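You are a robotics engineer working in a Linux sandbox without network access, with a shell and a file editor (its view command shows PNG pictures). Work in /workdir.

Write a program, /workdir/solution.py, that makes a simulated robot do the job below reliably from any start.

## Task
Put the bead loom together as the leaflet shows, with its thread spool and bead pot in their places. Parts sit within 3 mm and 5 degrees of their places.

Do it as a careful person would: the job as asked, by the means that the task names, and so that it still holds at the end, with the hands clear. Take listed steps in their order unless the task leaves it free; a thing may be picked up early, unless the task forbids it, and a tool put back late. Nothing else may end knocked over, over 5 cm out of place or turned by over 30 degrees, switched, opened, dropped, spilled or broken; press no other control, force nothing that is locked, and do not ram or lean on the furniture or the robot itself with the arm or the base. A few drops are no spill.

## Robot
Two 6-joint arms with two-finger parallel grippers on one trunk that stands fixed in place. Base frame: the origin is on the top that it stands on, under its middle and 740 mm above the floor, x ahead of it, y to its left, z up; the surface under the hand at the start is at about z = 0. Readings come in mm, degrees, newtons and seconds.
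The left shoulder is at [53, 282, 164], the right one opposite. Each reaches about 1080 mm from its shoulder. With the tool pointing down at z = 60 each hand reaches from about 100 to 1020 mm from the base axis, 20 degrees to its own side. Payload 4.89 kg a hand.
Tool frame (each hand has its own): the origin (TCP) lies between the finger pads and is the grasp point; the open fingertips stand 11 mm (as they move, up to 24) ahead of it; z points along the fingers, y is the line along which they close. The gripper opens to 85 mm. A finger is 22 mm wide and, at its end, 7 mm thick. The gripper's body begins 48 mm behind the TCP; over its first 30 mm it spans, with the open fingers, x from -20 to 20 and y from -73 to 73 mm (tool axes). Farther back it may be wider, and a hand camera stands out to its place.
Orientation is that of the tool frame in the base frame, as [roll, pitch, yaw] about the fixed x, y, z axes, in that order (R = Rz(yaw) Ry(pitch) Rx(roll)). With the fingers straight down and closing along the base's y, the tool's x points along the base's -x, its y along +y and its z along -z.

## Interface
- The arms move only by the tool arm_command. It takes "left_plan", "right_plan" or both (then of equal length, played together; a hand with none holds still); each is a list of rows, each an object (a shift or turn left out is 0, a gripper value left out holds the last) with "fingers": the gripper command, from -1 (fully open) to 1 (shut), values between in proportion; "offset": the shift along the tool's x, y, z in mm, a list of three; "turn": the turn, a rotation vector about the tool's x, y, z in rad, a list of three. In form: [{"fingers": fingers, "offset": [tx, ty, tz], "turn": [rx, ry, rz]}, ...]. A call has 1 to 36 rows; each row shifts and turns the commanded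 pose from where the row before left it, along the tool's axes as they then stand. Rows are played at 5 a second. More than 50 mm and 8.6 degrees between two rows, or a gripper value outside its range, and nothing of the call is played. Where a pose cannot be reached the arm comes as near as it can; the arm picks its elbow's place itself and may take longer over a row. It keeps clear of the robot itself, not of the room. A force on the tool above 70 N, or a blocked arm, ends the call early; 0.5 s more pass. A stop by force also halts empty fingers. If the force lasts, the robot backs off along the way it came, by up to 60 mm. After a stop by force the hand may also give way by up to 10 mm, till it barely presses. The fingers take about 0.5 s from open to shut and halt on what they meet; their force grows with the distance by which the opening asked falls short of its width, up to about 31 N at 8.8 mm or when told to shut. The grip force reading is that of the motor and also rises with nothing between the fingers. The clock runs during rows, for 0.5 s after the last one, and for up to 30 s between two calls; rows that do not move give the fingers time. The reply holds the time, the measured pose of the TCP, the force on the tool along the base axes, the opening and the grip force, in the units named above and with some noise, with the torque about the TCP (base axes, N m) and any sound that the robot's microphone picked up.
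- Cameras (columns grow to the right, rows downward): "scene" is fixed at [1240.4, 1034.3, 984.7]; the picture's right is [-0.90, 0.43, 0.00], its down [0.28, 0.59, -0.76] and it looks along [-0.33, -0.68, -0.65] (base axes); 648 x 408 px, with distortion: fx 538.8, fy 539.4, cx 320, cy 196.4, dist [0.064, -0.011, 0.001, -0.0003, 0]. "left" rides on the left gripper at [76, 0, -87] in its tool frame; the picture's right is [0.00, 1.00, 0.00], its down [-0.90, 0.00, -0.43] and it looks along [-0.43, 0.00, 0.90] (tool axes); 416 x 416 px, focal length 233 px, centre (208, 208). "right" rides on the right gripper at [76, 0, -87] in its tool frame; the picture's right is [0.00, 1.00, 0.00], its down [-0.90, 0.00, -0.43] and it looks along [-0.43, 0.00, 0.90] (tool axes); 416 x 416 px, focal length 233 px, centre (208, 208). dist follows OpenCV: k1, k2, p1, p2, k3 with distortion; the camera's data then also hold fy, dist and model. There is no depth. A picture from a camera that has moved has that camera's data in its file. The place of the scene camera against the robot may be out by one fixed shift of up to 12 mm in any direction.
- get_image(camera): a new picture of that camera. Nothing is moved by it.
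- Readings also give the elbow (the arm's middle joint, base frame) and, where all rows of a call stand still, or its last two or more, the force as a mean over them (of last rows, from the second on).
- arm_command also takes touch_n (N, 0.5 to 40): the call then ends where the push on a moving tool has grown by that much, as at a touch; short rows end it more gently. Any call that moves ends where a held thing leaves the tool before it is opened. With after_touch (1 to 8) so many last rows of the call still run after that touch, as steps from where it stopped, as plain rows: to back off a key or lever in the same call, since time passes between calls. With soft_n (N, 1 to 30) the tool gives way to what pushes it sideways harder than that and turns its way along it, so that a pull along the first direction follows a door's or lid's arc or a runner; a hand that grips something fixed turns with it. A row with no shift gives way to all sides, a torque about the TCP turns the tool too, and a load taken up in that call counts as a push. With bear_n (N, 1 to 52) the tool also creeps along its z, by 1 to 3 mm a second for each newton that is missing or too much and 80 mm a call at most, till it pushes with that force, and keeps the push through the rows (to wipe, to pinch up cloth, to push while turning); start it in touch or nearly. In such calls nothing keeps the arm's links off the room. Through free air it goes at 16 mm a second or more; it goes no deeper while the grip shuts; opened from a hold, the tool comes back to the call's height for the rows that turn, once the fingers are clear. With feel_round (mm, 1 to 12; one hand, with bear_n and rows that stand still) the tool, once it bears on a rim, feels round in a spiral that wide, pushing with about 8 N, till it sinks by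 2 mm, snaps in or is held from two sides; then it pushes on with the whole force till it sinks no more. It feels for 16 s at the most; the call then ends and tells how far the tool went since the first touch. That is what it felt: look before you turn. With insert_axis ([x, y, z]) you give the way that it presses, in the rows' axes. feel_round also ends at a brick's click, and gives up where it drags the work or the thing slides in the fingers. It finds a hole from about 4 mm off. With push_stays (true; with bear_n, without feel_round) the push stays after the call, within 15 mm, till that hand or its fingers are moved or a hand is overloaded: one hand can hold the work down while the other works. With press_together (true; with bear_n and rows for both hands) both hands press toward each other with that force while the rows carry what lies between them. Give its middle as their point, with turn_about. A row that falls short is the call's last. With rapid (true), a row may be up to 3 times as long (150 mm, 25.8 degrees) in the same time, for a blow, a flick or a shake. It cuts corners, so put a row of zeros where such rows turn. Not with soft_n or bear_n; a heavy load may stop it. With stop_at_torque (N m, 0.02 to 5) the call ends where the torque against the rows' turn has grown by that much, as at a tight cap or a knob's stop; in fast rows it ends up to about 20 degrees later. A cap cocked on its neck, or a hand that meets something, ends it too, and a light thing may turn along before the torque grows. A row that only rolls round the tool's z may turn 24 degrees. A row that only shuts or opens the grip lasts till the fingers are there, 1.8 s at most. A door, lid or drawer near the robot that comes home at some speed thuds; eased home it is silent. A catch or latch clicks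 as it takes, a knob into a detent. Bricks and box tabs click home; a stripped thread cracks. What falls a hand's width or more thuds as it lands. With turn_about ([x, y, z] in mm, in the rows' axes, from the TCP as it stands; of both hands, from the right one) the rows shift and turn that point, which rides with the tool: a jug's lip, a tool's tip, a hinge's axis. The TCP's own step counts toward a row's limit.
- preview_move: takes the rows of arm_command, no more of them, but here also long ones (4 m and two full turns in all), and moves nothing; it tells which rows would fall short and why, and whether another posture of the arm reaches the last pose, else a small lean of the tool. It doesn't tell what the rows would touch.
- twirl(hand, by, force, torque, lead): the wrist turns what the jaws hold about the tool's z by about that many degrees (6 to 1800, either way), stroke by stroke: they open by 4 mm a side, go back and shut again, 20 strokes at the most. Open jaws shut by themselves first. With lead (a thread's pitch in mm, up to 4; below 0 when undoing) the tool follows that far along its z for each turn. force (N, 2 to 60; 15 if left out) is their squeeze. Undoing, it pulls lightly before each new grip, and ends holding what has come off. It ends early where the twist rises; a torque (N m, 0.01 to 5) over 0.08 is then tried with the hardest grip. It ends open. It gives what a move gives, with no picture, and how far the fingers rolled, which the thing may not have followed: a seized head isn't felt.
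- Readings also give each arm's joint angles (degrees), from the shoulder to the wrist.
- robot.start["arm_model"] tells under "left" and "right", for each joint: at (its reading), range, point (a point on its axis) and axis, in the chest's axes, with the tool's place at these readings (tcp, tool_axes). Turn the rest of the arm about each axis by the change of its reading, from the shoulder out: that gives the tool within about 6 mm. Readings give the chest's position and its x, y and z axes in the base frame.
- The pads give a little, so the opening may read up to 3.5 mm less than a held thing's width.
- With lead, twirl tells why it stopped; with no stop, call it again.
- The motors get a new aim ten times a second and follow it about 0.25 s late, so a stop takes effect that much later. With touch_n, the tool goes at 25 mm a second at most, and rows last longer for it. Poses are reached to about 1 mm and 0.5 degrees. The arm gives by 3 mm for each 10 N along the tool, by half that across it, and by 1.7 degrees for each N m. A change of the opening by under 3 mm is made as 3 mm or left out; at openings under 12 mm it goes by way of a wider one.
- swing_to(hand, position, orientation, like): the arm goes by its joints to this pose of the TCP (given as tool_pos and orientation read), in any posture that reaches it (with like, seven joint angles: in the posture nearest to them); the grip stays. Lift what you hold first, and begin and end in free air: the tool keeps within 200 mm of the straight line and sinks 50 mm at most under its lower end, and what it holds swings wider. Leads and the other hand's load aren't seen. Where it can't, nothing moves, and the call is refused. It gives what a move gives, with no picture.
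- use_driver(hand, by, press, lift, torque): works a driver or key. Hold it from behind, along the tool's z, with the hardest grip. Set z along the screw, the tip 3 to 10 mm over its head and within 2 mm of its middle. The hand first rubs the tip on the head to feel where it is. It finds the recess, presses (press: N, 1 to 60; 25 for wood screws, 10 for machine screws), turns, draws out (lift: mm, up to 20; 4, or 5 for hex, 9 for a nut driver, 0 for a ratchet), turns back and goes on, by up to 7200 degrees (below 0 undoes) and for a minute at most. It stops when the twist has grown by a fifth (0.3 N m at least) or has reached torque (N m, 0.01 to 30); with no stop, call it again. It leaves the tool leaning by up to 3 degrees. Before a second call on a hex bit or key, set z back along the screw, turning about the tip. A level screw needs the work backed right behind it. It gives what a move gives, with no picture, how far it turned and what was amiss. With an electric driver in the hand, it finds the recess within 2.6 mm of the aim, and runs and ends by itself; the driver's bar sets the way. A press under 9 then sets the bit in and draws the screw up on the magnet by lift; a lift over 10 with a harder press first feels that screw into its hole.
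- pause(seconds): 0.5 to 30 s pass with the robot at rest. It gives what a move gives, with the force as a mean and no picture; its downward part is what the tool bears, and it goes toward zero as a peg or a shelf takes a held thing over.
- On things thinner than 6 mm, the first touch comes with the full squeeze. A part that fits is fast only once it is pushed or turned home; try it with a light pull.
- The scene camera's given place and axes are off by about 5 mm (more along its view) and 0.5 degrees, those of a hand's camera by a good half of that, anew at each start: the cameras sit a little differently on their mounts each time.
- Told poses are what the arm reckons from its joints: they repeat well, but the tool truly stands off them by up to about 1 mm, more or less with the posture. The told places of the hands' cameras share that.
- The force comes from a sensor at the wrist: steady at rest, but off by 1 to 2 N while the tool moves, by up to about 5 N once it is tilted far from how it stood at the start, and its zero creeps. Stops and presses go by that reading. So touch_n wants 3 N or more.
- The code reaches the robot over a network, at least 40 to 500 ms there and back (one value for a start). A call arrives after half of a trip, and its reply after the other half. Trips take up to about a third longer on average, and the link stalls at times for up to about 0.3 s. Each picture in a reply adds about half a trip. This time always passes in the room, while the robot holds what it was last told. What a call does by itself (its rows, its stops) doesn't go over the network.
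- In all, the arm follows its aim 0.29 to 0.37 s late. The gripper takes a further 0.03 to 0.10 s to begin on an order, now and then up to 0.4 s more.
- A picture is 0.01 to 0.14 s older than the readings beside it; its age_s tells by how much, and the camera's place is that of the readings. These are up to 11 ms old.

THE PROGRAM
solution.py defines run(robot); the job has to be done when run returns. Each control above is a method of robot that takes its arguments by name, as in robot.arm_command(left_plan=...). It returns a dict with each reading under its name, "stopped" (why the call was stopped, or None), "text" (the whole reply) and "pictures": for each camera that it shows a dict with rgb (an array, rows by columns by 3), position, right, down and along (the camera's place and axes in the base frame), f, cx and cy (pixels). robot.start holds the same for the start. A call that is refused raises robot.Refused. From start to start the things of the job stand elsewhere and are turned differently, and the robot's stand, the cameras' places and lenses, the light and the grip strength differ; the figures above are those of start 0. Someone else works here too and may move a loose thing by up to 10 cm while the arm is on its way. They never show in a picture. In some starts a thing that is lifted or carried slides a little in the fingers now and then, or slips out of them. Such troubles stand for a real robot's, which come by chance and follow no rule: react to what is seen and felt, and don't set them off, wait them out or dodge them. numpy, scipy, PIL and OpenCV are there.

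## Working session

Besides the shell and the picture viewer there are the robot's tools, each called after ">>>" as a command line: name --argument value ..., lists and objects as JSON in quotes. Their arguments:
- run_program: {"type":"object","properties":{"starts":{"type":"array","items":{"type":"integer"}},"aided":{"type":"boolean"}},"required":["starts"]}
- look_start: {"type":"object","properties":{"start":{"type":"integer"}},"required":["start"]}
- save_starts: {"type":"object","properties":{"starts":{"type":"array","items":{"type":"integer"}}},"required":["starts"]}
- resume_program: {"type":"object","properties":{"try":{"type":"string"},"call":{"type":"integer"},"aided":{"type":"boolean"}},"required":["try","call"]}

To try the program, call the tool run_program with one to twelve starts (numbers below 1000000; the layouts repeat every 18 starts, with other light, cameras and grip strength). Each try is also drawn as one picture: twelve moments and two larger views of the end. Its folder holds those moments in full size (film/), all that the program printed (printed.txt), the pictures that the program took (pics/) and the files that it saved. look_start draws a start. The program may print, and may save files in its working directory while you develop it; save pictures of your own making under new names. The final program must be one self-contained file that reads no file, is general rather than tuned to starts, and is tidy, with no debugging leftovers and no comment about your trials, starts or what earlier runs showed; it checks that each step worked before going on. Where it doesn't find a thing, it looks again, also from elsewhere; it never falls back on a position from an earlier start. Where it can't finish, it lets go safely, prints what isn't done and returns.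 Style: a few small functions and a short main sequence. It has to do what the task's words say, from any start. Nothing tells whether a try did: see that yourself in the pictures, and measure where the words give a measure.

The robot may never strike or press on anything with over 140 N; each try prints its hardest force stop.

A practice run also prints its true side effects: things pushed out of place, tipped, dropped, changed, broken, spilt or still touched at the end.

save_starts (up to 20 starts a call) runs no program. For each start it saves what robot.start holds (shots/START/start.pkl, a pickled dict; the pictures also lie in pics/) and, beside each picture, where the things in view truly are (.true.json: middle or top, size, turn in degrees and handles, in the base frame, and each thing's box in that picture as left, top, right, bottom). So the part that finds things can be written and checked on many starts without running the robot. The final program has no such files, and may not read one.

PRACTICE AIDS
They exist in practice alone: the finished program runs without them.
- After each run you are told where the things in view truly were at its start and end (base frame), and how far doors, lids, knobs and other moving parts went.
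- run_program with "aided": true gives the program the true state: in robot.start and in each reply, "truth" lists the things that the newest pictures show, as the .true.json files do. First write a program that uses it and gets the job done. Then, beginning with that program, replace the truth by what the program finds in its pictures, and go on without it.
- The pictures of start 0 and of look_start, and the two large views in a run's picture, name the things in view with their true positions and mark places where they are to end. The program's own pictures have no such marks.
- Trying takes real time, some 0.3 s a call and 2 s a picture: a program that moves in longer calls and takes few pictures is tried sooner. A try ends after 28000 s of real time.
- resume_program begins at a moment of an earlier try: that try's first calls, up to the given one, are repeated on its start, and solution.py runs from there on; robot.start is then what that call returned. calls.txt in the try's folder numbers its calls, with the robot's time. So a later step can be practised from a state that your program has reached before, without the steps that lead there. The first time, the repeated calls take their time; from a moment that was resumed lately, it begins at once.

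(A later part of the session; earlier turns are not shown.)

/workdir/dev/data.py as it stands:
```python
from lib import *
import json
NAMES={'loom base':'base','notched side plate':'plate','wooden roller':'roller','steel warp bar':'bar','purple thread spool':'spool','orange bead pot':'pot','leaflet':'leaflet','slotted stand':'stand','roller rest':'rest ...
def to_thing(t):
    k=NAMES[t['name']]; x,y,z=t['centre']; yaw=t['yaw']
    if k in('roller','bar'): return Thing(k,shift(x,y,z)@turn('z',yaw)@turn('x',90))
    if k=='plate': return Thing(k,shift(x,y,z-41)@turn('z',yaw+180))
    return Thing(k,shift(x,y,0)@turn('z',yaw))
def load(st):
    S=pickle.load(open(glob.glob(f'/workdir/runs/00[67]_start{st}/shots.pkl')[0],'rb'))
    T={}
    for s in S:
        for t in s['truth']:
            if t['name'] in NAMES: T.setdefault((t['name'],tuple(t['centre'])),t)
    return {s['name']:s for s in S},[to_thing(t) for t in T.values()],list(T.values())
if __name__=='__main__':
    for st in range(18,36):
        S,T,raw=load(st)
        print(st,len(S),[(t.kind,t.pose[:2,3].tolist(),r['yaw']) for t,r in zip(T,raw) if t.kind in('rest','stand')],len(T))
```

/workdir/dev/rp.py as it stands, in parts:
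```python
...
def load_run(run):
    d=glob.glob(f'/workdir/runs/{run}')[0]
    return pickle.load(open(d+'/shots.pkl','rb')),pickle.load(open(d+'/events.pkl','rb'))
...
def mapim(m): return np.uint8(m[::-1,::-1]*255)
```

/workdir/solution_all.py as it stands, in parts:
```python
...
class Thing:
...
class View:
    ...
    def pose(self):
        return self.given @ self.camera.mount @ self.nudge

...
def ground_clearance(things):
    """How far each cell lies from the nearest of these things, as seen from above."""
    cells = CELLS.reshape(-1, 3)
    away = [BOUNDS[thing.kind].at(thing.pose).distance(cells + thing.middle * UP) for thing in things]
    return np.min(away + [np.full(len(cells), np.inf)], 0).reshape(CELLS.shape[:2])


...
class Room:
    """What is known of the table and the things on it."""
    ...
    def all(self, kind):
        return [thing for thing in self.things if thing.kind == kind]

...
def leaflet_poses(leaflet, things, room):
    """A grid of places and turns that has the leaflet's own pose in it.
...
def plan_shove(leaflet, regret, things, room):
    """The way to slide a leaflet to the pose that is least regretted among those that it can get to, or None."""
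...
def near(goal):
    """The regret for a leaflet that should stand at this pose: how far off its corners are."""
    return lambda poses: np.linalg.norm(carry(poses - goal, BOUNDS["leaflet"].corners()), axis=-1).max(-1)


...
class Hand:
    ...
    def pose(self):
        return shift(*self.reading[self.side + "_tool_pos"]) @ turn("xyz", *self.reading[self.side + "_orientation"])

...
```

>>> run_program --starts '[76,77,78,79,91,93]' --aided true

```text
start 76: the program ran to its end; ended at 779 s after 339 calls; force stops 0; side effects: none; picture: runs/020_start76/film.png
truly, at the start (base frame, mm): loom base middle [875.0, -15.0, 26.0], turned -90.0 degrees; notched side plate middle [934.0, -385.0, 46.0], turned 18.0 degrees; notched side plate middle [920.0, -341.0, 46.0], turned 18.0 degrees; notched side plate middle [906.0, -297.0, 46.0], turned 18.0 degrees; notched side plate middle [892.0, -254.0, 46.0], turned 18.0 degrees; wooden roller middle [794.0, 337.0, 11.0], turned 78.0 degrees; steel warp bar middle [894.0, 182.0, 6.0], turned -90.0 degrees; wooden roller middle [793.0, 267.0, 11.0], turned -82.0 degrees; steel warp bar middle [868.0, 440.0, 6.0], turned -73.0 degrees; purple thread spool middle [1023.0, -231.0, 19.0], turned 141.0 degrees; orange bead pot middle [747.0, 198.0, 18.0], turned 24.0 degrees; leaflet middle [554.0, 235.0, 133.0], turned -90.0 degrees; jump ring wire spool middle [400.0, -720.0, 75.0], turned 180.0 degrees; green gemstone middle [308.0, 324.0, 12.0], turned -90.0 degrees; red sorting dish middle [270.0, -860.0, 76.0], turned 180.0 degrees; jar lid middle [500.0, -940.0, 128.0], turned 180.0 degrees
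truly, at the end (base frame, mm): loom base middle [875.0, -15.0, 26.0], turned -90.0 degrees; notched side plate middle [834.0, -127.0, 49.0], turned -90.0 degrees; notched side plate middle [917.0, 97.0, 49.0], turned 90.0 degrees; notched side plate middle [918.0, -127.0, 49.0], turned -90.0 degrees; notched side plate middle [833.0, 97.0, 49.0], turned 90.0 degrees; wooden roller middle [876.0, -141.0, 56.0], turned -90.0 degrees; steel warp bar middle [876.0, -110.0, 83.0], turned -90.0 degrees; wooden roller middle [874.0, 110.0, 56.0], turned -90.0 degrees; steel warp bar middle [876.0, 79.0, 83.0], turned -90.0 degrees; purple thread spool middle [875.0, 21.0, 39.0], turned 111.0 degrees; orange bead pot middle [876.0, -51.0, 30.0], turned 7.0 degrees; jump ring wire spool middle [400.0, -720.0, 75.0], turned 180.0 degrees
The loom is put together.

start 77: the program ran to its end; ended at 1127 s after 432 calls; force stops 0; side effects: jc leaflet was pushed out of place; picture: runs/020_start77/film.png
truly, at the start (base frame, mm): loom base middle [826.0, 49.0, 26.0], turned 100.0 degrees; notched side plate middle [857.0, -327.0, 46.0], turned 9.0 degrees; notched side plate middle [850.0, -282.0, 46.0], turned 9.0 degrees; notched side plate middle [843.0, -236.0, 46.0], turned 9.0 degrees; notched side plate middle [835.0, -191.0, 46.0], turned 9.0 degrees; wooden roller middle [984.0, 34.0, 11.0], turned 44.0 degrees; steel warp bar middle [991.0, 285.0, 6.0], turned -38.0 degrees; wooden roller middle [930.0, 551.0, 12.0], turned 104.0 degrees; steel warp bar middle [824.0, 463.0, 6.0], turned -24.0 degrees; purple thread spool middle [699.0, 36.0, 19.0], turned 159.0 degrees; orange bead pot middle [833.0, 327.0, 18.0], turned -25.0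 degrees; leaflet middle [554.0, 285.0, 133.0], turned -90.0 degrees; leaflet middle [527.0, -200.0, 133.0], turned 87.0 degrees; slotted stand middle [846.0, -259.0, 8.0], turned 99.0 degrees; roller rest middle [940.0, 383.0, 12.0], turned 86.0 degrees
truly, at the end (base frame, mm): loom base middle [812.0, 42.0, 26.0], turned 99.0 degrees; notched side plate middle [789.0, -76.0, 49.0], turned -81.0 degrees; notched side plate middle [872.0, -62.0, 49.0], turned -81.0 degrees; notched side plate middle [836.0, 159.0, 49.0], turned 99.0 degrees; notched side plate middle [754.0, 145.0, 49.0], turned 99.0 degrees; wooden roller middle [833.0, -83.0, 56.0], turned 99.0 degrees; steel warp bar middle [827.0, -53.0, 83.0], turned -81.0 degrees; wooden roller middle [793.0, 166.0, 56.0], turned -80.0 degrees; steel warp bar middle [798.0, 136.0, 83.0], turned -81.0 degrees; purple thread spool middle [818.0, 7.0, 39.0], turned 143.0 degrees; orange bead pot middle [807.0, 77.0, 30.0], turned -3.0 degrees; leaflet middle [404.0, 606.0, 133.0], turned 20.0 degrees; jump ring wire spool middle [400.0, -670.0, 75.0], turned 180.0 degrees
Setback: the fingers met something on their way to the pot.
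Not done: a leaflet is not back in its place

start 78: the program ran to its end; ended at 1210 s after 478 calls; force stops 0; side effects: none; picture: runs/020_start78/film.png
truly, at the start (base frame, mm): loom base middle [834.0, -77.0, 26.0], turned 79.0 degrees; notched side plate middle [811.0, -447.0, 46.0], turned 4.0 degrees; notched side plate middle [807.0, -401.0, 46.0], turned 4.0 degrees; notched side plate middle [803.0, -355.0, 46.0], turned 4.0 degrees; notched side plate middle [800.0, -309.0, 46.0], turned 4.0 degrees; wooden roller middle [979.0, -69.0, 11.0], turned -156.0 degrees; steel warp bar middle [752.0, 262.0, 6.0], turned -159.0 degrees; wooden roller middle [1001.0, 51.0, 11.0], turned -64.0 degrees; steel warp bar middle [887.0, 334.0, 6.0], turned -98.0 degrees; purple thread spool middle [841.0, -562.0, 19.0], turned 11.0 degrees; orange bead pot middle [824.0, 201.0, 18.0], turned -111.0 degrees; leaflet middle [540.0, -339.0, 133.0], turned 86.0 degrees; leaflet middle [554.0, 135.0, 133.0], turned -90.0 degrees; slotted stand middle [805.0, -378.0, 8.0], turned 94.0 degrees; roller rest middle [943.0, 216.0, 12.0], turned 79.0 degrees
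truly, at the end (base frame, mm): loom base middle [828.0, -77.0, 26.0], turned 77.0 degrees; notched side plate middle [843.0, -196.0, 49.0], turned -103.0 degrees; notched side plate middle [761.0, -176.0, 49.0], turned -103.0 degrees; notched side plate middle [813.0, 41.0, 49.0], turned 77.0 degrees; notched side plate middle [895.0, 22.0, 49.0], turned 77.0 degrees; wooden roller middle [858.0, 46.0, 56.0], turned 77.0 degrees; steel warp bar middle [851.0, 15.0, 83.0], turned 77.0 degrees; wooden roller middle [798.0, -199.0, 56.0], turned -103.0 degrees; steel warp bar middle [805.0, -170.0, 83.0], turned -103.0 degrees; purple thread spool middle [819.0, -112.0, 39.0], turned -53.0 degrees; orange bead pot middle [836.0, -42.0, 30.0], turned 137.0 degrees
The loom is put together.

start 79: the program ran to its end; ended at 667 s after 295 calls; force stops 0; side effects: none; picture: runs/020_start79/film.png
truly, at the start (base frame, mm): loom base middle [836.0, -90.0, 26.0], turned 90.0 degrees; notched side plate middle [962.0, -429.0, 46.0], turned 35.0 degrees; notched side plate middle [936.0, -392.0, 46.0], turned 35.0 degrees; notched side plate middle [909.0, -354.0, 46.0], turned 35.0 degrees; notched side plate middle [883.0, -316.0, 46.0], turned 35.0 degrees; wooden roller middle [975.0, 31.0, 11.0], turned -141.0 degrees; steel warp bar middle [930.0, 124.0, 12.0], turned -93.0 degrees; wooden roller middle [726.0, 80.0, 11.0], turned 165.0 degrees; steel warp bar middle [819.0, 321.0, 6.0], turned 24.0 degrees; purple thread spool middle [742.0, -395.0, 19.0], turned -2.0 degrees; orange bead pot middle [703.0, -175.0, 18.0], turned -6.0 degrees; leaflet middle [526.0, -325.0, 133.0], turned 88.0 degrees; leaflet middle [554.0,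 135.0, 133.0], turned -90.0 degrees; blue gemstone middle [308.0, 117.0, 13.0], turned -90.0 degrees; green gemstone middle [250.0, 116.0, 12.0], turned -90.0 degrees; red gemstone middle [250.0, 172.0, 14.0], turned -90.0 degrees
truly, at the end (base frame, mm): loom base middle [836.0, -90.0, 26.0], turned 90.0 degrees; notched side plate middle [795.0, -202.0, 49.0], turned -90.0 degrees; notched side plate middle [879.0, -201.0, 49.0], turned -90.0 degrees; notched side plate middle [794.0, 22.0, 49.0], turned 90.0 degrees; notched side plate middle [878.0, 23.0, 49.0], turned 90.0 degrees; wooden roller middle [837.0, -215.0, 56.0], turned -89.0 degrees; steel warp bar middle [836.0, 6.0, 83.0], turned -90.0 degrees; wooden roller middle [836.0, 36.0, 56.0], turned 90.0 degrees; steel warp bar middle [838.0, -184.0, 83.0], turned -89.0 degrees; purple thread spool middle [836.0, -125.0, 39.0], turned -57.0 degrees; orange bead pot middle [836.0, -54.0, 30.0], turned 4.0 degrees
The loom is put together.

start 91: the program ran to its end; ended at 810 s after 317 calls; force stops 0; side effects: none; picture: runs/020_start91/film.png
truly, at the start (base frame, mm): loom base middle [772.0, 48.0, 26.0], turned -92.0 degrees; notched side plate middle [857.0, -290.0, 46.0], turned -11.0 degrees; notched side plate middle [866.0, -245.0, 46.0], turned -11.0 degrees; notched side plate middle [874.0, -200.0, 46.0], turned -11.0 degrees; notched side plate middle [883.0, -154.0, 46.0], turned -11.0 degrees; wooden roller middle [1028.0, 185.0, 11.0], turned 165.0 degrees; steel warp bar middle [915.0, 81.0, 6.0], turned 176.0 degrees; wooden roller middle [924.0, 238.0, 22.0], turned 89.0 degrees; steel warp bar middle [919.0, 380.0, 8.0], turned 46.0 degrees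; purple thread spool middle [768.0, -259.0, 19.0], turned -132.0 degrees; orange bead pot middle [722.0, 256.0, 18.0], turned -24.0 degrees; leaflet middle [572.0, -303.0, 133.0], turned 85.0 degrees; leaflet middle [554.0, 185.0, 133.0], turned -90.0 degrees; slotted stand middle [870.0, -222.0, 8.0], turned 79.0 degrees; blue gemstone middle [308.0, 167.0, 13.0], turned -90.0 degrees; red gemstone middle [250.0, 222.0, 14.0], turned -90.0 degrees
truly, at the end (base frame, mm): loom base middle [771.0, 48.0, 26.0], turned -92.0 degrees; notched side plate middle [810.0, -65.0, 49.0], turned -92.0 degrees; notched side plate middle [726.0, -63.0, 49.0], turned -92.0 degrees; notched side plate middle [733.0, 162.0, 49.0], turned 88.0 degrees; notched side plate middle [817.0, 159.0, 49.0], turned 88.0 degrees; wooden roller middle [768.0, -78.0, 56.0], turned 88.0 degrees; steel warp bar middle [769.0, -47.0, 83.0], turned -92.0 degrees; wooden roller middle [775.0, 174.0, 56.0], turned 88.0 degrees; steel warp bar middle [775.0, 143.0, 83.0], turned 88.0 degrees; purple thread spool middle [772.0, 84.0, 39.0], turned 170.0 degrees; orange bead pot middle [770.0, 12.0, 30.0], turned -4.0 degrees; jump ring wire spool middle [400.0, -770.0, 75.0], turned 180.0 degrees
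The loom is put together.

start 93: the program ran to its end; ended at 929 s after 402 calls; force stops 0; side effects: none; picture: runs/020_start93/film.png
truly, at the start (base frame, mm): loom base middle [843.0, -47.0, 26.0], turned 90.0 degrees; notched side plate middle [980.0, -391.0, 46.0], turned 34.0 degrees; notched side plate middle [955.0, -353.0, 46.0], turned 34.0 degrees; notched side plate middle [929.0, -314.0, 46.0], turned 34.0 degrees; notched side plate middle [903.0, -276.0, 46.0], turned 34.0 degrees; wooden roller middle [997.0, -39.0, 11.0], turned -103.0 degrees; steel warp bar middle [911.0, 202.0, 12.0], turned -176.0 degrees; wooden roller middle [747.0, 311.0, 11.0], turned -171.0 degrees; steel warp bar middle [939.0, 412.0, 6.0], turned 59.0 degrees; purple thread spool middle [764.0, -272.0, 19.0], turned -132.0 degrees; orange bead pot middle [769.0, 173.0, 18.0], turned 142.0 degrees; jump ring wire spool middle [400.0, -770.0, 75.0], turned -180.0 degrees; red sorting dish middle [270.0, -910.0, 76.0], turned -180.0 degrees
truly, at the end (base frame, mm): loom base middle [841.0, -50.0, 26.0], turned 91.0 degrees; notched side plate middle [881.0, 63.0, 49.0], turned 91.0 degrees; notched side plate middle [797.0, 61.0, 49.0], turned 91.0 degrees; notched side plate middle [886.0, -161.0, 49.0], turned -89.0 degrees; notched side plate middle [801.0, -163.0, 49.0], turned -89.0 degrees; wooden roller middle [843.0, -177.0, 56.0], turned -89.0 degrees; steel warp bar middle [844.0, -145.0, 83.0], turned -89.0 degrees; wooden roller middle [838.0, 77.0, 56.0], turned 91.0 degrees; steel warp bar middle [840.0, 46.0, 83.0], turned 91.0 degrees; purple thread spool middle [842.0, -86.0, 39.0], turned -74.0 degrees; orange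 bead pot middle [840.0, -14.0, 30.0], turned 73.0 degrees; jump ring wire spool middle [400.0, -770.0, 75.0], turned -180.0 degrees
Setback: the bar is not where it should be.
The loom is put together.
```

```bash
cd /workdir && dev/lg.py '020*'
```

```text
===== 020_start76 
243 [survey ] | 252 plate r 0.3 h0.2 | 288 plate r 3.1 f10.4 h-0.2 | 316 plate r 3.2 f9.9 h0.4 | 342 plate r 5.1 +shove2 | 360 plate r 5.1 +shove1 | 384 plate r 5.1 f10.5 h0.8 | 414 spool r 1.2 h0.5 | 440 pot r 0.3 f6.8 h0.1 | 466 roller l 1.3 +shove1 | 489 roller l 1.3 h0.4 | 511 roller l 2.6 h1.3 | 537 bar l 3.9 h0.3 | 560 bar l 4.8 h1.8 | 641 [survey ] <645 END>
===== 020_start77 
267 [survey ] | 270 plate r 0.3 f10.4 h-0.8 | 314 plate r 1.5 f9.6 h-0.6 | 356 plate r 2.8 f9.0 h-0.6 | 399 plate r 3.8 +shove2 | 419 plate r 3.8 +shove1 | 441 plate r 3.8 f9.6 h0.5 | 478 spool l 0.0 h-0.6 | 504 pot l 0.5 <510 SETBACK the fingers met something on their way to the pot> | 575 [survey ] | 578 pot l 0.3 f6.6 h0.3 | 614 roller l 1.3 +shove1 | 637 roller l 1.3 h0.3 | 661 roller l 4.6 h0.3 | 690 bar l 3.7 h0.0 | 714 bar l 8.3 h0.4 | 778 [survey ] | 811 [survey ] | 844 [survey ] <847 END>
===== 020_start78 
258 [survey ] | 266 plate r 0.3 [aiming plate:0.3,-1.5,5.7/-0.4t3!!] [aiming plate:0.4,-1.7,5.8/-0.4t2!!] f16.1 h16.3 <312 is_down 0.71 [(0.), (0.)]> [aiming plate:-0.0,-1.3,5.9/0.0t4!!] [aiming plate:-0.2,-1.7,6.1/0.2t3!!] f15.5 h14.7 <336 is_down 0.69 [(0.), (0.)]> [aiming plate:-0.1,-2.5,5.0/-0.7t7!!] [aiming plate:-0.2,-2.7,5.7/0.4t6!!] f15.0 h13.4 <358 is_down 0.9 [(0.), (0.)]> [released plate:0.9,3.0,-6.0/-0.7t13!!] | 415 [survey plate:0.4,-0.7,-1.1/-0.3t13] | 418 plate r 0.1 [grip plate:0.4,-0.1,-1.6/-0.3t13] h-0.5 | 452 plate r 0.3 [aiming plate:0.5,-0.4,7.9/-0.3t4!!] [aiming plate:0.2,-0.6,7.4/-0.4t3!!]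 f18.0 h8.9 <483 is_down 0.87 [(0.), (0.)]> | 531 [survey ] | 534 plate r 0.4 h0.7 | 567 plate r 3.9 f11.6 h-0.0 | 593 spool r 0.0 h0.0 | 613 pot l 0.3 +shove1 | 631 pot l 0.3 f4.3 h4.5 | 693 [survey ] | 696 roller l 7.6 h0.4 | 724 roller r 7.2 +shove1 | 740 roller r 7.2 h0.9 | 762 bar l 4.1 h0.8 | 794 PLAN bar None [] | 855 [survey ] | 860 bar l 6.9 h0.3 | 907 [survey ] <910 END>
===== 020_start79 
262 [survey ] | 268 plate r 0.3 h0.6 | 307 plate r 0.3 f10.3 h-0.2 | 341 plate r 0.3 h-0.1 | 366 plate r 3.3 h-0.1 | 393 spool r 0.0 h-0.2 | 420 pot r 0.0 f6.2 h0.2 | 453 roller l 1.3 +shove1 | 471 roller l 1.3 | 480 roller l 1.3 h-0.2 | 501 roller l 6.7 h0.8 | 535 bar l 4.6 h0.5 | 564 bar l 8.4 h0.5 | 627 [survey ] <630 END>
===== 020_start91 
283 [survey roller:2.3,0.5,-4.9/-0.6!!] | 286 plate r 0.3 h0.8 | 317 plate r 0.4 f10.5 h-0.5 | 346 plate r 2.0 f11.5 h0.2 | 384 plate r 1.2 +shove1 | 402 plate r 1.2 h1.3 | 435 spool r 0.3 h-0.4 | 460 pot l 2.1 f6.1 h0.2 | 492 roller l 1.5 +shove1 | 512 roller l 1.5 h0.3 | 536 roller l 9.0 h-0.5 | 566 bar l 4.4 h-0.3 | 591 bar l 5.1 h1.2 | 676 [survey ] <678 END>
===== 020_start93 
284 [survey ] | 287 plate r 0.3 h0.4 | 324 plate r 0.0 h-0.4 | 352 plate r 0.6 f11.0 h0.1 | 400 plate r 2.6 +shove1 | 419 plate r 2.6 f9.8 h-0.4 | 452 spool r 0.3 f30.3 h0.2 | 481 pot r 1.5 f6.0 h0.3 | 512 roller l 3.1 h-0.8 | 539 roller r 6.2 h-0.1 | 567 bar l 3.7 h1.0 | 593 bar l 5.1 +shove1 | 609 bar l 5.1 <612 SETBACK the bar is not where it should be> | 652 [survey ] | 725 [survey ] | 735 bar l 5.0 +shove1 | 753 bar l 5.0 h0.6 | 823 [survey ] <827 END>
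```

View /workdir/runs/020_start77/film.png

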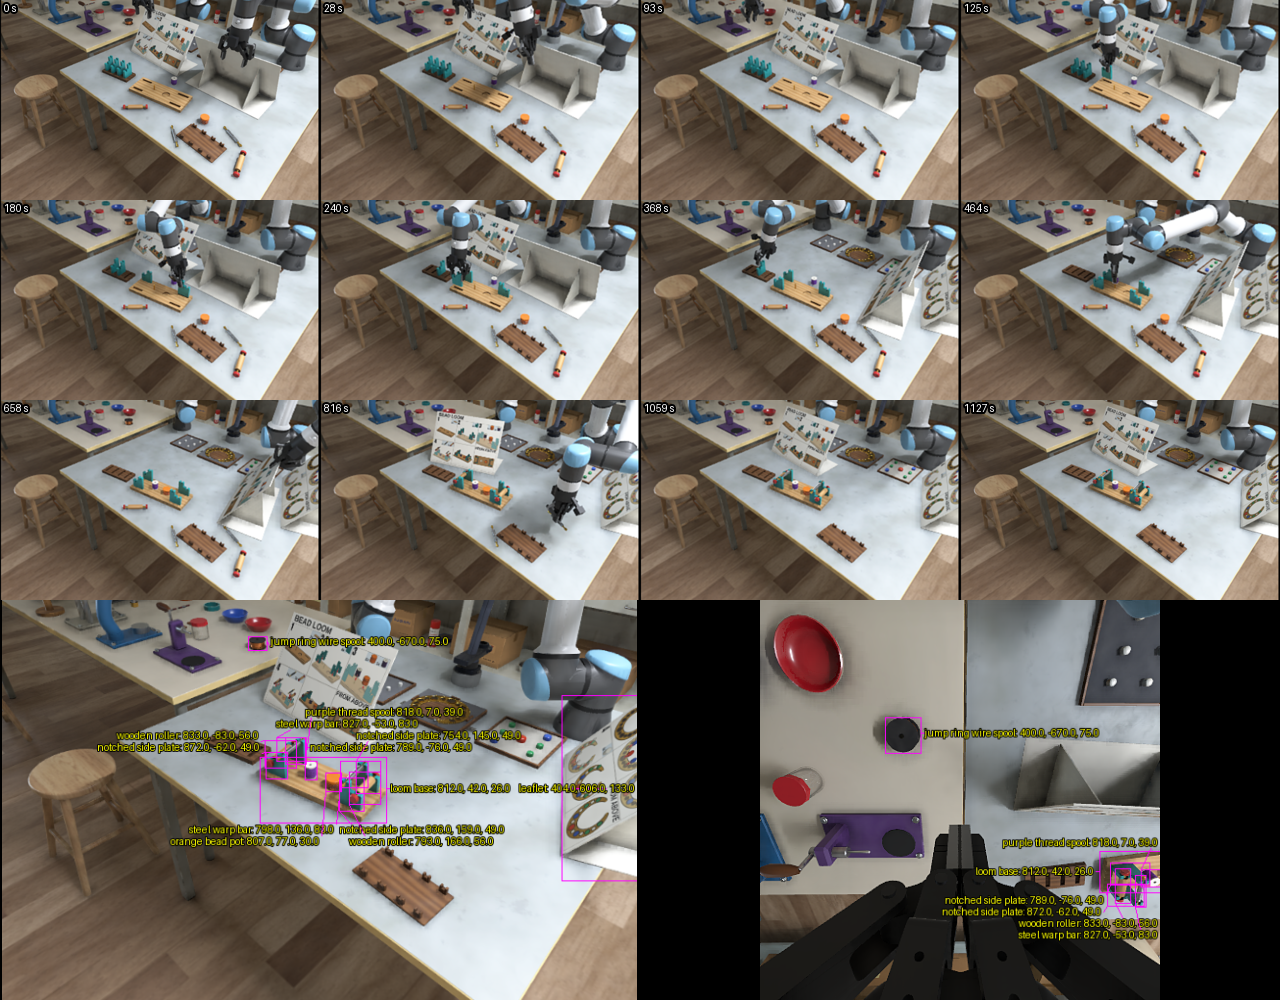

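```bash
cd /workdir && cat dev/rp.py && grep -n -v "    fit" runs/020_start77/log.txt | sed -n '/PLAN pot/,/SETBACK/p' | cut -c1-220 | head -30; grep -n -E "pinch|shoved|PLAN" runs/020_start77/log.txt | cut -c1-330
```

```text
# replay helpers for runs of the real program
import sys,time; sys.path.insert(0,'/workdir/dev')
from data import *
import lib
np.set_printoptions(precision=1,suppress=True,linewidth=170)
def load_run(run):
    d=glob.glob(f'/workdir/runs/{run}')[0]
    return pickle.load(open(d+'/shots.pkl','rb')),pickle.load(open(d+'/events.pkl','rb'))
def views_of(shots,fresh=False,cams=None):
    cams=cams or {h:Camera() for h in SIDES}
    V=[View(s['pic'],cams[s['hand']],[x.at(s['T'],1) for x in finger_solids(s['gap'])+PALM]) for s in shots]
    for h,c in cams.items():
        own=[s for s in shots if s['hand']==h]
        if not own: continue
        if fresh or own[-1]['grey'] is None: c.grey=commonest_grey([v for v in V if v.camera is c])
        else: c.grey,c.mount=own[-1]['grey'],own[-1]['mount']
    return V
def truth_of(shots):
    T={}
    for s in shots:
        for t in s['truth'] or []:
            if t['name'] in NAMES: T.setdefault((t['name'],tuple(np.round(t['centre'],0))),t)
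    return [to_thing(t) for t in T.values()],list(T.values())
def mapim(m): return np.uint8(m[::-1,::-1]*255)
414: 504 ==== PLAN pot ('left', np.float64(0.5), array([833.4, 327.5,   0. ]), array([808. ,  77.5,  12. ]), array([-0.1,  0.1, -1. ]), array([-0. ,  0.2, -1. ])) []
415: 505 left 478.4 2 {} [818.9   5.9 110.3] 55.4 [0.1, -0.3, -0.3] 
416: 505 left 480.4 5 {} [803.7  10.4 162.2] 55.4 [0.5, 0.1, -0.1] 
417: 507 left 486.5 26 {} [824.1 317.4 141.2] 55.4 [0.6, -0.5, 0.4] 
418: 508 left 488.5 5 {} [838.2 317.2  92.7] 55.4 [0.6, -0.5, 0.5] 
419: 508 shot 38
421: 508   locate pot 0.91 [834.4 326.7   0.    0.    0.   47.4]
422: 508 AUDIT before grip pot:1.4,-0.3,-0.5/0.0
423: 509 left 490.2 2 {} [840.3 318.3  82.7] 55.4 [0.8, -0.7, 0.3] 
424: 510 left 493.1 12 {'touch_n': 4} [836.1 323.1  48. ] 56.2 [0.6, -1.0, 1.4] stopped in row 11 (left hand): the force on the tool changed by as much as was asked; the commanded pose now l
425: 510 SETBACK the fingers met something on their way to the pot
539: 578 ==== PLAN pot ('left', np.float64(0.3), array([774.6, 305.1,   0. ]), array([806.6,  76.6,  12. ]), array([-0.1,  0.2, -1. ]), array([-0.1,  0.1, -1. ])) []
540: 587 right 590.9 17 {} [ 399.9 -558.8  450.8] 0.0 [0.4, -0.7, -0.9] 
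541: 588 left 592.6 2 {} [400.6 559.3 451.2] 56.5 [0.5, 0.2, 0.4] 
542: 588 left 594.6 5 {} [344.6 507.5 479.4] 56.5 [0.4, -0.3, 0.6] 
543: 590 left 599.2 18 {} [764.7 294.4 137.1] 56.5 [1.1, -0.1, 0.5] 
544: 590 left 601.1 5 {} [778.9 294.1  93.2] 56.5 [0.5, -0.7, 0.6] 
545: 591 shot 53
547: 591   locate pot 1.04 [774.9 305.7   0.    0.    0.  -41.5]
548: 591 AUDIT before grip pot:0.9,-0.3,-0.5/0.0
549: 591 left 602.8 2 {} [777.6 296.2  82.7] 56.5 [0.9, -0.8, 0.1] 
550: 592 left 606.2 12 {'touch_n': 4} [775.6 304.1  38.5] 56.5 [0.6, -0.6, 0.1] 
551: 593 left 608.4 2 {} [775.6 304.1  38.8] 39.6 [0.5, -0.7, 0.2] 
552: 594 left 611.2 9 {} [775.7 304.   70.3] 39.6 [0.7, -0.5, -0.6] 
553: 595 left 613.3 6 {} [748.  304.6 156.6] 39.6 [0.5, -1.0, -0.5] 
554: 597 left 616.5 11 {} [777.6  83.4 184.8] 39.6 [0.7, -0.5, -0.1] 
555: 598 left 618.8 7 {} [807.7  74.7  82.1] 39.6 [0.1, -0.2, 0.2] 
556: 598 left 620.1 2 {'touch_n': 4} [808.2  75.1  82.6] 39.6 [0.5, -0.2, 0.0] 
557: 599 shot 54
564: 600   locate base 0.88 [813.4  41.    0.    0.    0.   99.1]
133: 270 ==== PLAN plate ('right', np.float64(0.3), array([ 856.9, -326.5,    5. ]), array([803. , -69.1,   8. ]), array([-0., -0., -1.]), array([-0.,  0., -1.])) []
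187: 314 ==== PLAN plate ('right', np.float64(1.5), array([ 836.4, -189.4,    5. ]), array([765. , 153.9,   8. ]), array([ 0.3,  0.1, -0.9]), array([-0.1,  0.3, -0.9])) []
230: 356 ==== PLAN plate ('right', np.float64(2.8), array([ 847.6, -282.1,    5. ]), array([880.1, -56.5,   8. ]), array([-0. ,  0.2, -1. ]), array([ 0.2,  0. , -1. ])) []
279: 399 ==== PLAN plate ('right', np.float64(3.8), array([ 842.9, -237.6,    5. ]), array([838.1, 162.7,   8. ]), array([ 0.1, -0.3, -0.9]), array([ 0.3,  0.1, -0.9])) [('left', array([404.1, 604.7])), ('left', array([575.7, 420.7]))]
284: 404 AUDIT before pinch leaflet:-0.5,-0.3,0.0/-0.1
295: 416 AUDIT shoved leaflet:0.3,-1.9,0.0/-0.1
296: 419 ==== PLAN plate ('right', np.float64(3.8), array([ 842.9, -237.6,    5. ]), array([838.1, 162.7,   8. ]), array([ 0.1, -0.3, -0.9]), array([ 0.3,  0.1, -0.9])) [('left', array([575.7, 420.7]))]
302: 423 AUDIT before pinch leaflet:-0.7,0.6,0.0/-0.3
313: 436 AUDIT shoved leaflet:-0.2,0.0,0.0/-0.3
314: 441 ==== PLAN plate ('right', np.float64(3.8), array([ 842.9, -237.6,    5. ]), array([838.1, 162.7,   8. ]), array([ 0.1, -0.3, -0.9]), array([ 0.3,  0.1, -0.9])) []
365: 478 ==== PLAN spool ('left', np.float64(0.0), array([698.7,  36.5,   0. ]), array([817.5,   8.1,  20. ]), array([ 0., -0., -1.]), array([ 0., -0., -1.])) []
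414: 504 ==== PLAN pot ('left', np.float64(0.5), array([833.4, 327.5,   0. ]), array([808. ,  77.5,  12. ]), array([-0.1,  0.1, -1. ]), array([-0. ,  0.2, -1. ])) []
539: 578 ==== PLAN pot ('left', np.float64(0.3), array([774.6, 305.1,   0. ]), array([806.6,  76.6,  12. ]), array([-0.1,  0.2, -1. ]), array([-0.1,  0.1, -1. ])) []
593: 614 ==== PLAN roller ('left', np.float64(1.3), array([932.1, 551.2,  11.5]), array([793.4, 165.9,  56. ]), array([ 0., -0., -1.]), array([ 0., -0., -1.])) [('left', array([ 625.5, -247.7]))]
599: 618 AUDIT before pinch leaflet:-0.3,1.7,0.0/-0.4
610: 632 AUDIT shoved leaflet:1.1,0.6,0.0/-0.4
611: 637 ==== PLAN roller ('left', np.float64(1.3), array([932.1, 551.2,  11.5]), array([793.4, 165.9,  56. ]), array([ 0., -0., -1.]), array([ 0., -0., -1.])) []
662: 661 ==== PLAN roller ('left', np.float64(4.6), array([983.9,  33.9,  11.5]), array([833. , -83.9,  56. ]), array([ 0.4, -0.1, -0.9]), array([ 0.3,  0.1, -0.9])) []
712: 690 ==== PLAN bar ('left', np.float64(3.7), array([825.1, 461.9,   6. ]), array([799. , 134.9,  82.5]), array([-0., -0., -1.]), array([ 0., -0., -1.])) []
775: 714 ==== PLAN bar ('left', np.float64(8.3), array([991.7, 285.7,   6. ]), array([829. , -54. ,  82.5]), array([ 0.2,  0.3, -0.9]), array([ 0.3,  0.1, -0.9])) []
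821: 739 AUDIT before pinch leaflet:1.1,0.6,0.0/-0.4
831: 747 AUDIT shoved leaflet:0.2,1.3,0.0/-0.4
```

```bash
cd /workdir && sed -n 424,436p runs/020_start77/log.txt | cut -c1-260; export OMP_NUM_THREADS=1; cat > /tmp/a.py <<'E'
import sys; sys.path.insert(0,'/workdir/dev')
from rp import *
S,E=load_run('020_start77')
for i,s in enumerate(S):
    for t in s['truth'] or []:
        if t['name']=='orange bead pot' and 30<i<56: print(i,np.array(t['centre']),t['tilt'])
ims=[S[i]['pic']['rgb'] for i in (38,39,53)]
cv2.imwrite('/workdir/v/a.png',np.hstack(ims)[...,::-1])
E
python3 /tmp/a.py; sed -n 815,850p runs/020_start77/log.txt | cut -c1-200; cat dev/data.py | head -40
```

```text
 510 left 493.1 12 {'touch_n': 4} [836.1 323.1  48. ] 56.2 [0.6, -1.0, 1.4] stopped in row 11 (left hand): the force on the tool changed by as much as was asked; the commanded pose now l
 510 SETBACK the fingers met something on their way to the pot
 510 left 494.6 2 {} [836.1 323.   48. ] 68.8 [0.5, -0.7, 0.2] 
 511 left 497.4 9 {} [840.9 315.  102.1] 68.8 [0.5, -0.2, 0.0] 
 512 shot 39
 512 left 499.4 2 {} [840.9 315.  101.9] 0.0 [0.6, -0.3, 0.1] 
 516 left 504.8 22 {} [457.7 215.  448.9] 0.0 [0.4, -0.4, 0.2] 
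 516 shot 40
 517 left 508.1 10 {} [474.8 508.5 429.5] 0.0 [0.7, -0.8, 0.4] 
 518 shot 41
 519 left 511.4 10 {} [735.1 560.2 310.5] 0.0 [-0.9, 0.6, -0.2] 
 519 shot 42
 520 left 514.3 8 {} [834.  539.4 309.9] 0.0 [-1.3, 1.1, 0.0] 
31 [833. 327.  18.] 0
32 [833. 327.  18.] 0
33 [833. 327.  18.] 0
34 [833. 327.  18.] 0
35 [833. 327.  18.] 0
36 [833. 327.  18.] 0
37 [833. 327.  18.] 0
38 [833. 327.  18.] 0
39 [774. 306.  18.] 0
40 [774. 306.  18.] 0
41 [774. 306.  18.] 0
42 [774. 306.  18.] 0
43 [774. 306.  18.] 0
44 [774. 306.  18.] 0
45 [774. 306.  18.] 0
46 [774. 306.  18.] 0
47 [774. 306.  18.] 0
48 [774. 306.  18.] 0
49 [774. 306.  18.] 0
50 [774. 306.  18.] 0
51 [774. 306.  18.] 0
52 [774. 306.  18.] 0
53 [774. 306.  18.] 0
54 [807.  77.  61.] 0
55 [807.  76.  43.] 0
 733   locate bar 0.87 [ 828.1  -53.1   82.2  179.7   89.2 -170.6]
 733 AUDIT released bar:0.8,-0.4,-0.5/0.1
 737 left 889.1 23 {} [400.5 560.8 449. ] 19.1 [0.3, -0.1, 0.2] 
 737 right 890.8 2 {} [ 400.1 -558.8  450.8] 45.7 [0.5, -1.1, -0.6] 
 739 right 895.4 18 {} [ 548.4 -279.   314.9] 45.7 [0.3, -1.5, -0.5] 
 739 shot 75
 739 AUDIT before pinch leaflet:1.1,0.6,0.0/-0.4
 740 right 897.9 6 {} [ 566.5 -270.9  279.6] 45.7 [0.5, -0.9, -0.4] 
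 741 right 901.2 12 {'touch_n': 4} [ 587.1 -262.5  240.4] 45.7 [0.4, -1.0, -0.4] 
 741 right 902.9 2 {} [ 586.9 -262.6  240.3] 2.9 [-0.5, -1.0, -0.5] 
 742 right 905.3 7 {} [ 587.3 -262.4  252.3] 2.9 [0.2, -0.8, -3.4] 
 744 right 909.2 15 {} [ 483.8 -195.9  252.7] 2.9 [0.6, -0.5, -3.2] 
 745 right 911.6 9 {'touch_n': 5} [ 484.8 -195.3  240.3] 3.2 [0.7, -1.2, -2.0] stopped in row 8 (right hand): the force on the tool changed by as much as was asked; the commanded pose now l
 746 right 913.6 2 {} [ 484.9 -195.4  240.4] 44.6 [0.4, -1.1, -0.1] 
 747 right 916.9 12 {} [ 443.3 -193.   314.4] 44.6 [0.4, -1.1, -0.7] 
 747 shot 76
 747 AUDIT shoved leaflet:0.2,1.3,0.0/-0.4
 748 shot 77
 749 right 919.9 2 {} [ 443.3 -193.   314.3] 0.0 [0.4, -1.0, -0.9] 
 750 right 924.3 17 {} [ 452.8 -250.3  449.4] 0.0 [0.3, -0.4, -0.4] 
 751 shot 78
 752 right 927.8 11 {} [ 505.1 -566.2  430.6] 0.0 [0.0, 0.3, 0.0] 
 752 shot 79
 753 right 931.3 11 {} [ 690.8 -573.   310.2] 0.0 [0.1, -0.8, -0.5] 
 753 shot 80
 754 right 935.3 13 {} [ 811.7 -206.3  310.6] 0.0 [0.1, -0.3, 0.1] 
 755 shot 81
 756 right 939.0 12 {} [708.7 -52.9 309.8] 0.0 [0.9, -0.8, -0.3] 
 756 shot 82
 758 right 945.3 25 {} [ 810.1 -250.6  310.3] 0.0 [0.3, -0.1, -0.2] 
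 758 shot 83
 760 right 950.4 19 {} [ 399.5 -559.2  449.6] 0.0 [1.0, -0.5, 0.0] 
 760 left 952.0 2 {} [400.7 560.8 449. ] 0.0 [0.5, -0.1, 0.0] 
 761 left 955.1 11 {} [468.7 243.1 449.8] 0.0 [0.3, 0.1, 0.5] 
 762 shot 84
 763 left 958.4 10 {} [500.8 545.3 430.1] 0.0 [0.7, -0.6, 0.1] 
from lib import *
import json
NAMES={'loom base':'base','notched side plate':'plate','wooden roller':'roller','steel warp bar':'bar','purple thread spool':'spool','orange bead pot':'pot','leaflet':'leaflet','slotted stand':'stand','roller rest':'rest'}
def to_thing(t):
    k=NAMES[t['name']]; x,y,z=t['centre']; yaw=t['yaw']
    if k in('roller','bar'): return Thing(k,shift(x,y,z)@turn('z',yaw)@turn('x',90))
    if k=='plate': return Thing(k,shift(x,y,z-41)@turn('z',yaw+180))
    return Thing(k,shift(x,y,0)@turn('z',yaw))
def load(st):
    S=pickle.load(open(glob.glob(f'/workdir/runs/00[67]_start{st}/shots.pkl')[0],'rb'))
    T={}
    for s in S:
        for t in s['truth']:
            if t['name'] in NAMES: T.setdefault((t['name'],tuple(t['centre'])),t)
    return {s['name']:s for s in S},[to_thing(t) for t in T.values()],list(T.values())
if __name__=='__main__':
    for st in range(18,36):
        S,T,raw=load(st)
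        print(st,len(S),[(t.kind,t.pose[:2,3].tolist(),r['yaw']) for t,r in zip(T,raw) if t.kind in('rest','stand')],len(T))
```

View /workdir/v/a.png

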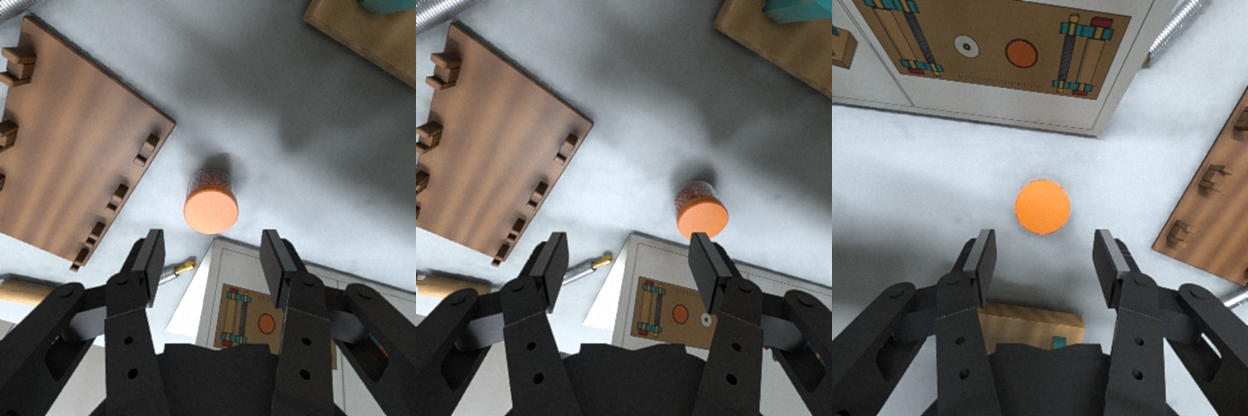

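```bash
cd /workdir && export OMP_NUM_THREADS=1; cat dev/lib.py | head -30; cat > /tmp/a.py <<'E'
import sys; sys.path.insert(0,'/workdir/dev')
from rp import *
S,E=load_run('020_start77')
sv=[e for e in E if e['tag']=='survey']
room=Room(); room.top=sv[-1]['top']; room.ground=sv[-1]['ground']
room.things=[Thing(k,p) for k,p in sv[-1]['things']]
homes=[p for k,p in sv[0]['things'] if k=='leaflet']
for l,h in zip(room.all('leaflet'),homes):
    print(l.pose[:2,3],np.degrees(np.arctan2(l.pose[1,0],l.pose[0,0])),h[:2,3],np.degrees(np.arctan2(h[1,0],h[0,0])),near(h)(l.pose))
    s=plan_shove(l,near(h),room.things,room)
    print(s and (s.side,len(s.way),s.cost,near(h)(s.way[-1])))
    poses,crowded,pairs=leaflet_poses(l,room.things,room)
    d=np.abs(poses-l.pose).max((1,2)); print('own',d.min(),crowded[d.argmin()],poses[d.argmin()][:2,3]); d=near(h)(poses); print('home',d.min())
im=np.dstack([mapim(room.top*0.5),mapim(room.ground*0.7),mapim(ground_clearance(room.things)<0)])
cv2.imwrite('/workdir/v/a.png',cv2.resize(im,None,fx=3,fy=3,interpolation=0))
E
python3 /tmp/a.py
```

```text
import glob,pickle,os
_src=''.join(open(f).read() for f in sorted(glob.glob('/workdir/src/*.py')))
def note(*a): print(*a)
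def audit(*a): pass
exec(compile(_src,'/workdir/solution_all.py','exec'))
open('/workdir/solution_all.py','w').write(_src)
def overlay(view,things,others=(),scale=3,crop=True,reach=3):
    im=cv2.resize(np.clip(view.rgb*(160/view.camera.grey),0,255).astype('u1')[:,:,::-1],None,fx=scale,fy=scale,interpolation=cv2.INTER_CUBIC)
    allp=[]
    for t in things:
        e=visible_edges(t,view,others)
        if e is None: continue
        P,g,off,w=match_edges(e,t.pose,view,reach)
        px=(view.project(P)+.5)*scale-.5; allp.append(px)
        for p,o,ww in zip(px,off,w):
            c=(255,0,0) if ww<0.1 else (0,255,0) if abs(o)<0.7 else (0,0,255)
            cv2.circle(im,(int(round(p[0])),int(round(p[1]))),1,c,-1)
    if crop and allp:
        a=np.vstack(allp); lo=np.maximum(a.min(0)-25,0).astype(int); hi=(a.max(0)+25).astype(int)
        im=im[lo[1]:hi[1],lo[0]:hi[0]]
    return im
def tile(ims,out,cell=(400,400),cols=3):
    o=[]
    for im in ims:
        s=min(cell[0]/im.shape[1],cell[1]/im.shape[0])
        im=cv2.resize(im,None,fx=s,fy=s,interpolation=cv2.INTER_AREA if s<1 else cv2.INTER_LINEAR)[:cell[1],:cell[0]]
        c=np.zeros((cell[1],cell[0],3),'u1');c[:im.shape[0],:im.shape[1]]=im;o.append(c)
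    while len(o)%cols:o.append(o[0]*0)
    cv2.imwrite(out,np.vstack([np.hstack(o[i:i+cols]) for i in range(0,len(o),cols)]))
[ 523.5 -198.1] 86.78777817738354 [ 525.7 -199.3] 86.73857371183311 2.684785831386421
('left', 7, np.float64(2.6847858313863924), np.float64(2.684785831386366))
own 1.5631940186722194e-13 0.0 [ 523.5 -198.1]
home 2.6847858313863924
[403.9 607.7] 19.75263931939221 [554.1 284.7] -90.1012983804123 699.6636088368867
None
own 10.0 0.38341437677542367 [403.9 597.7]
home 3.2928367027116283
```

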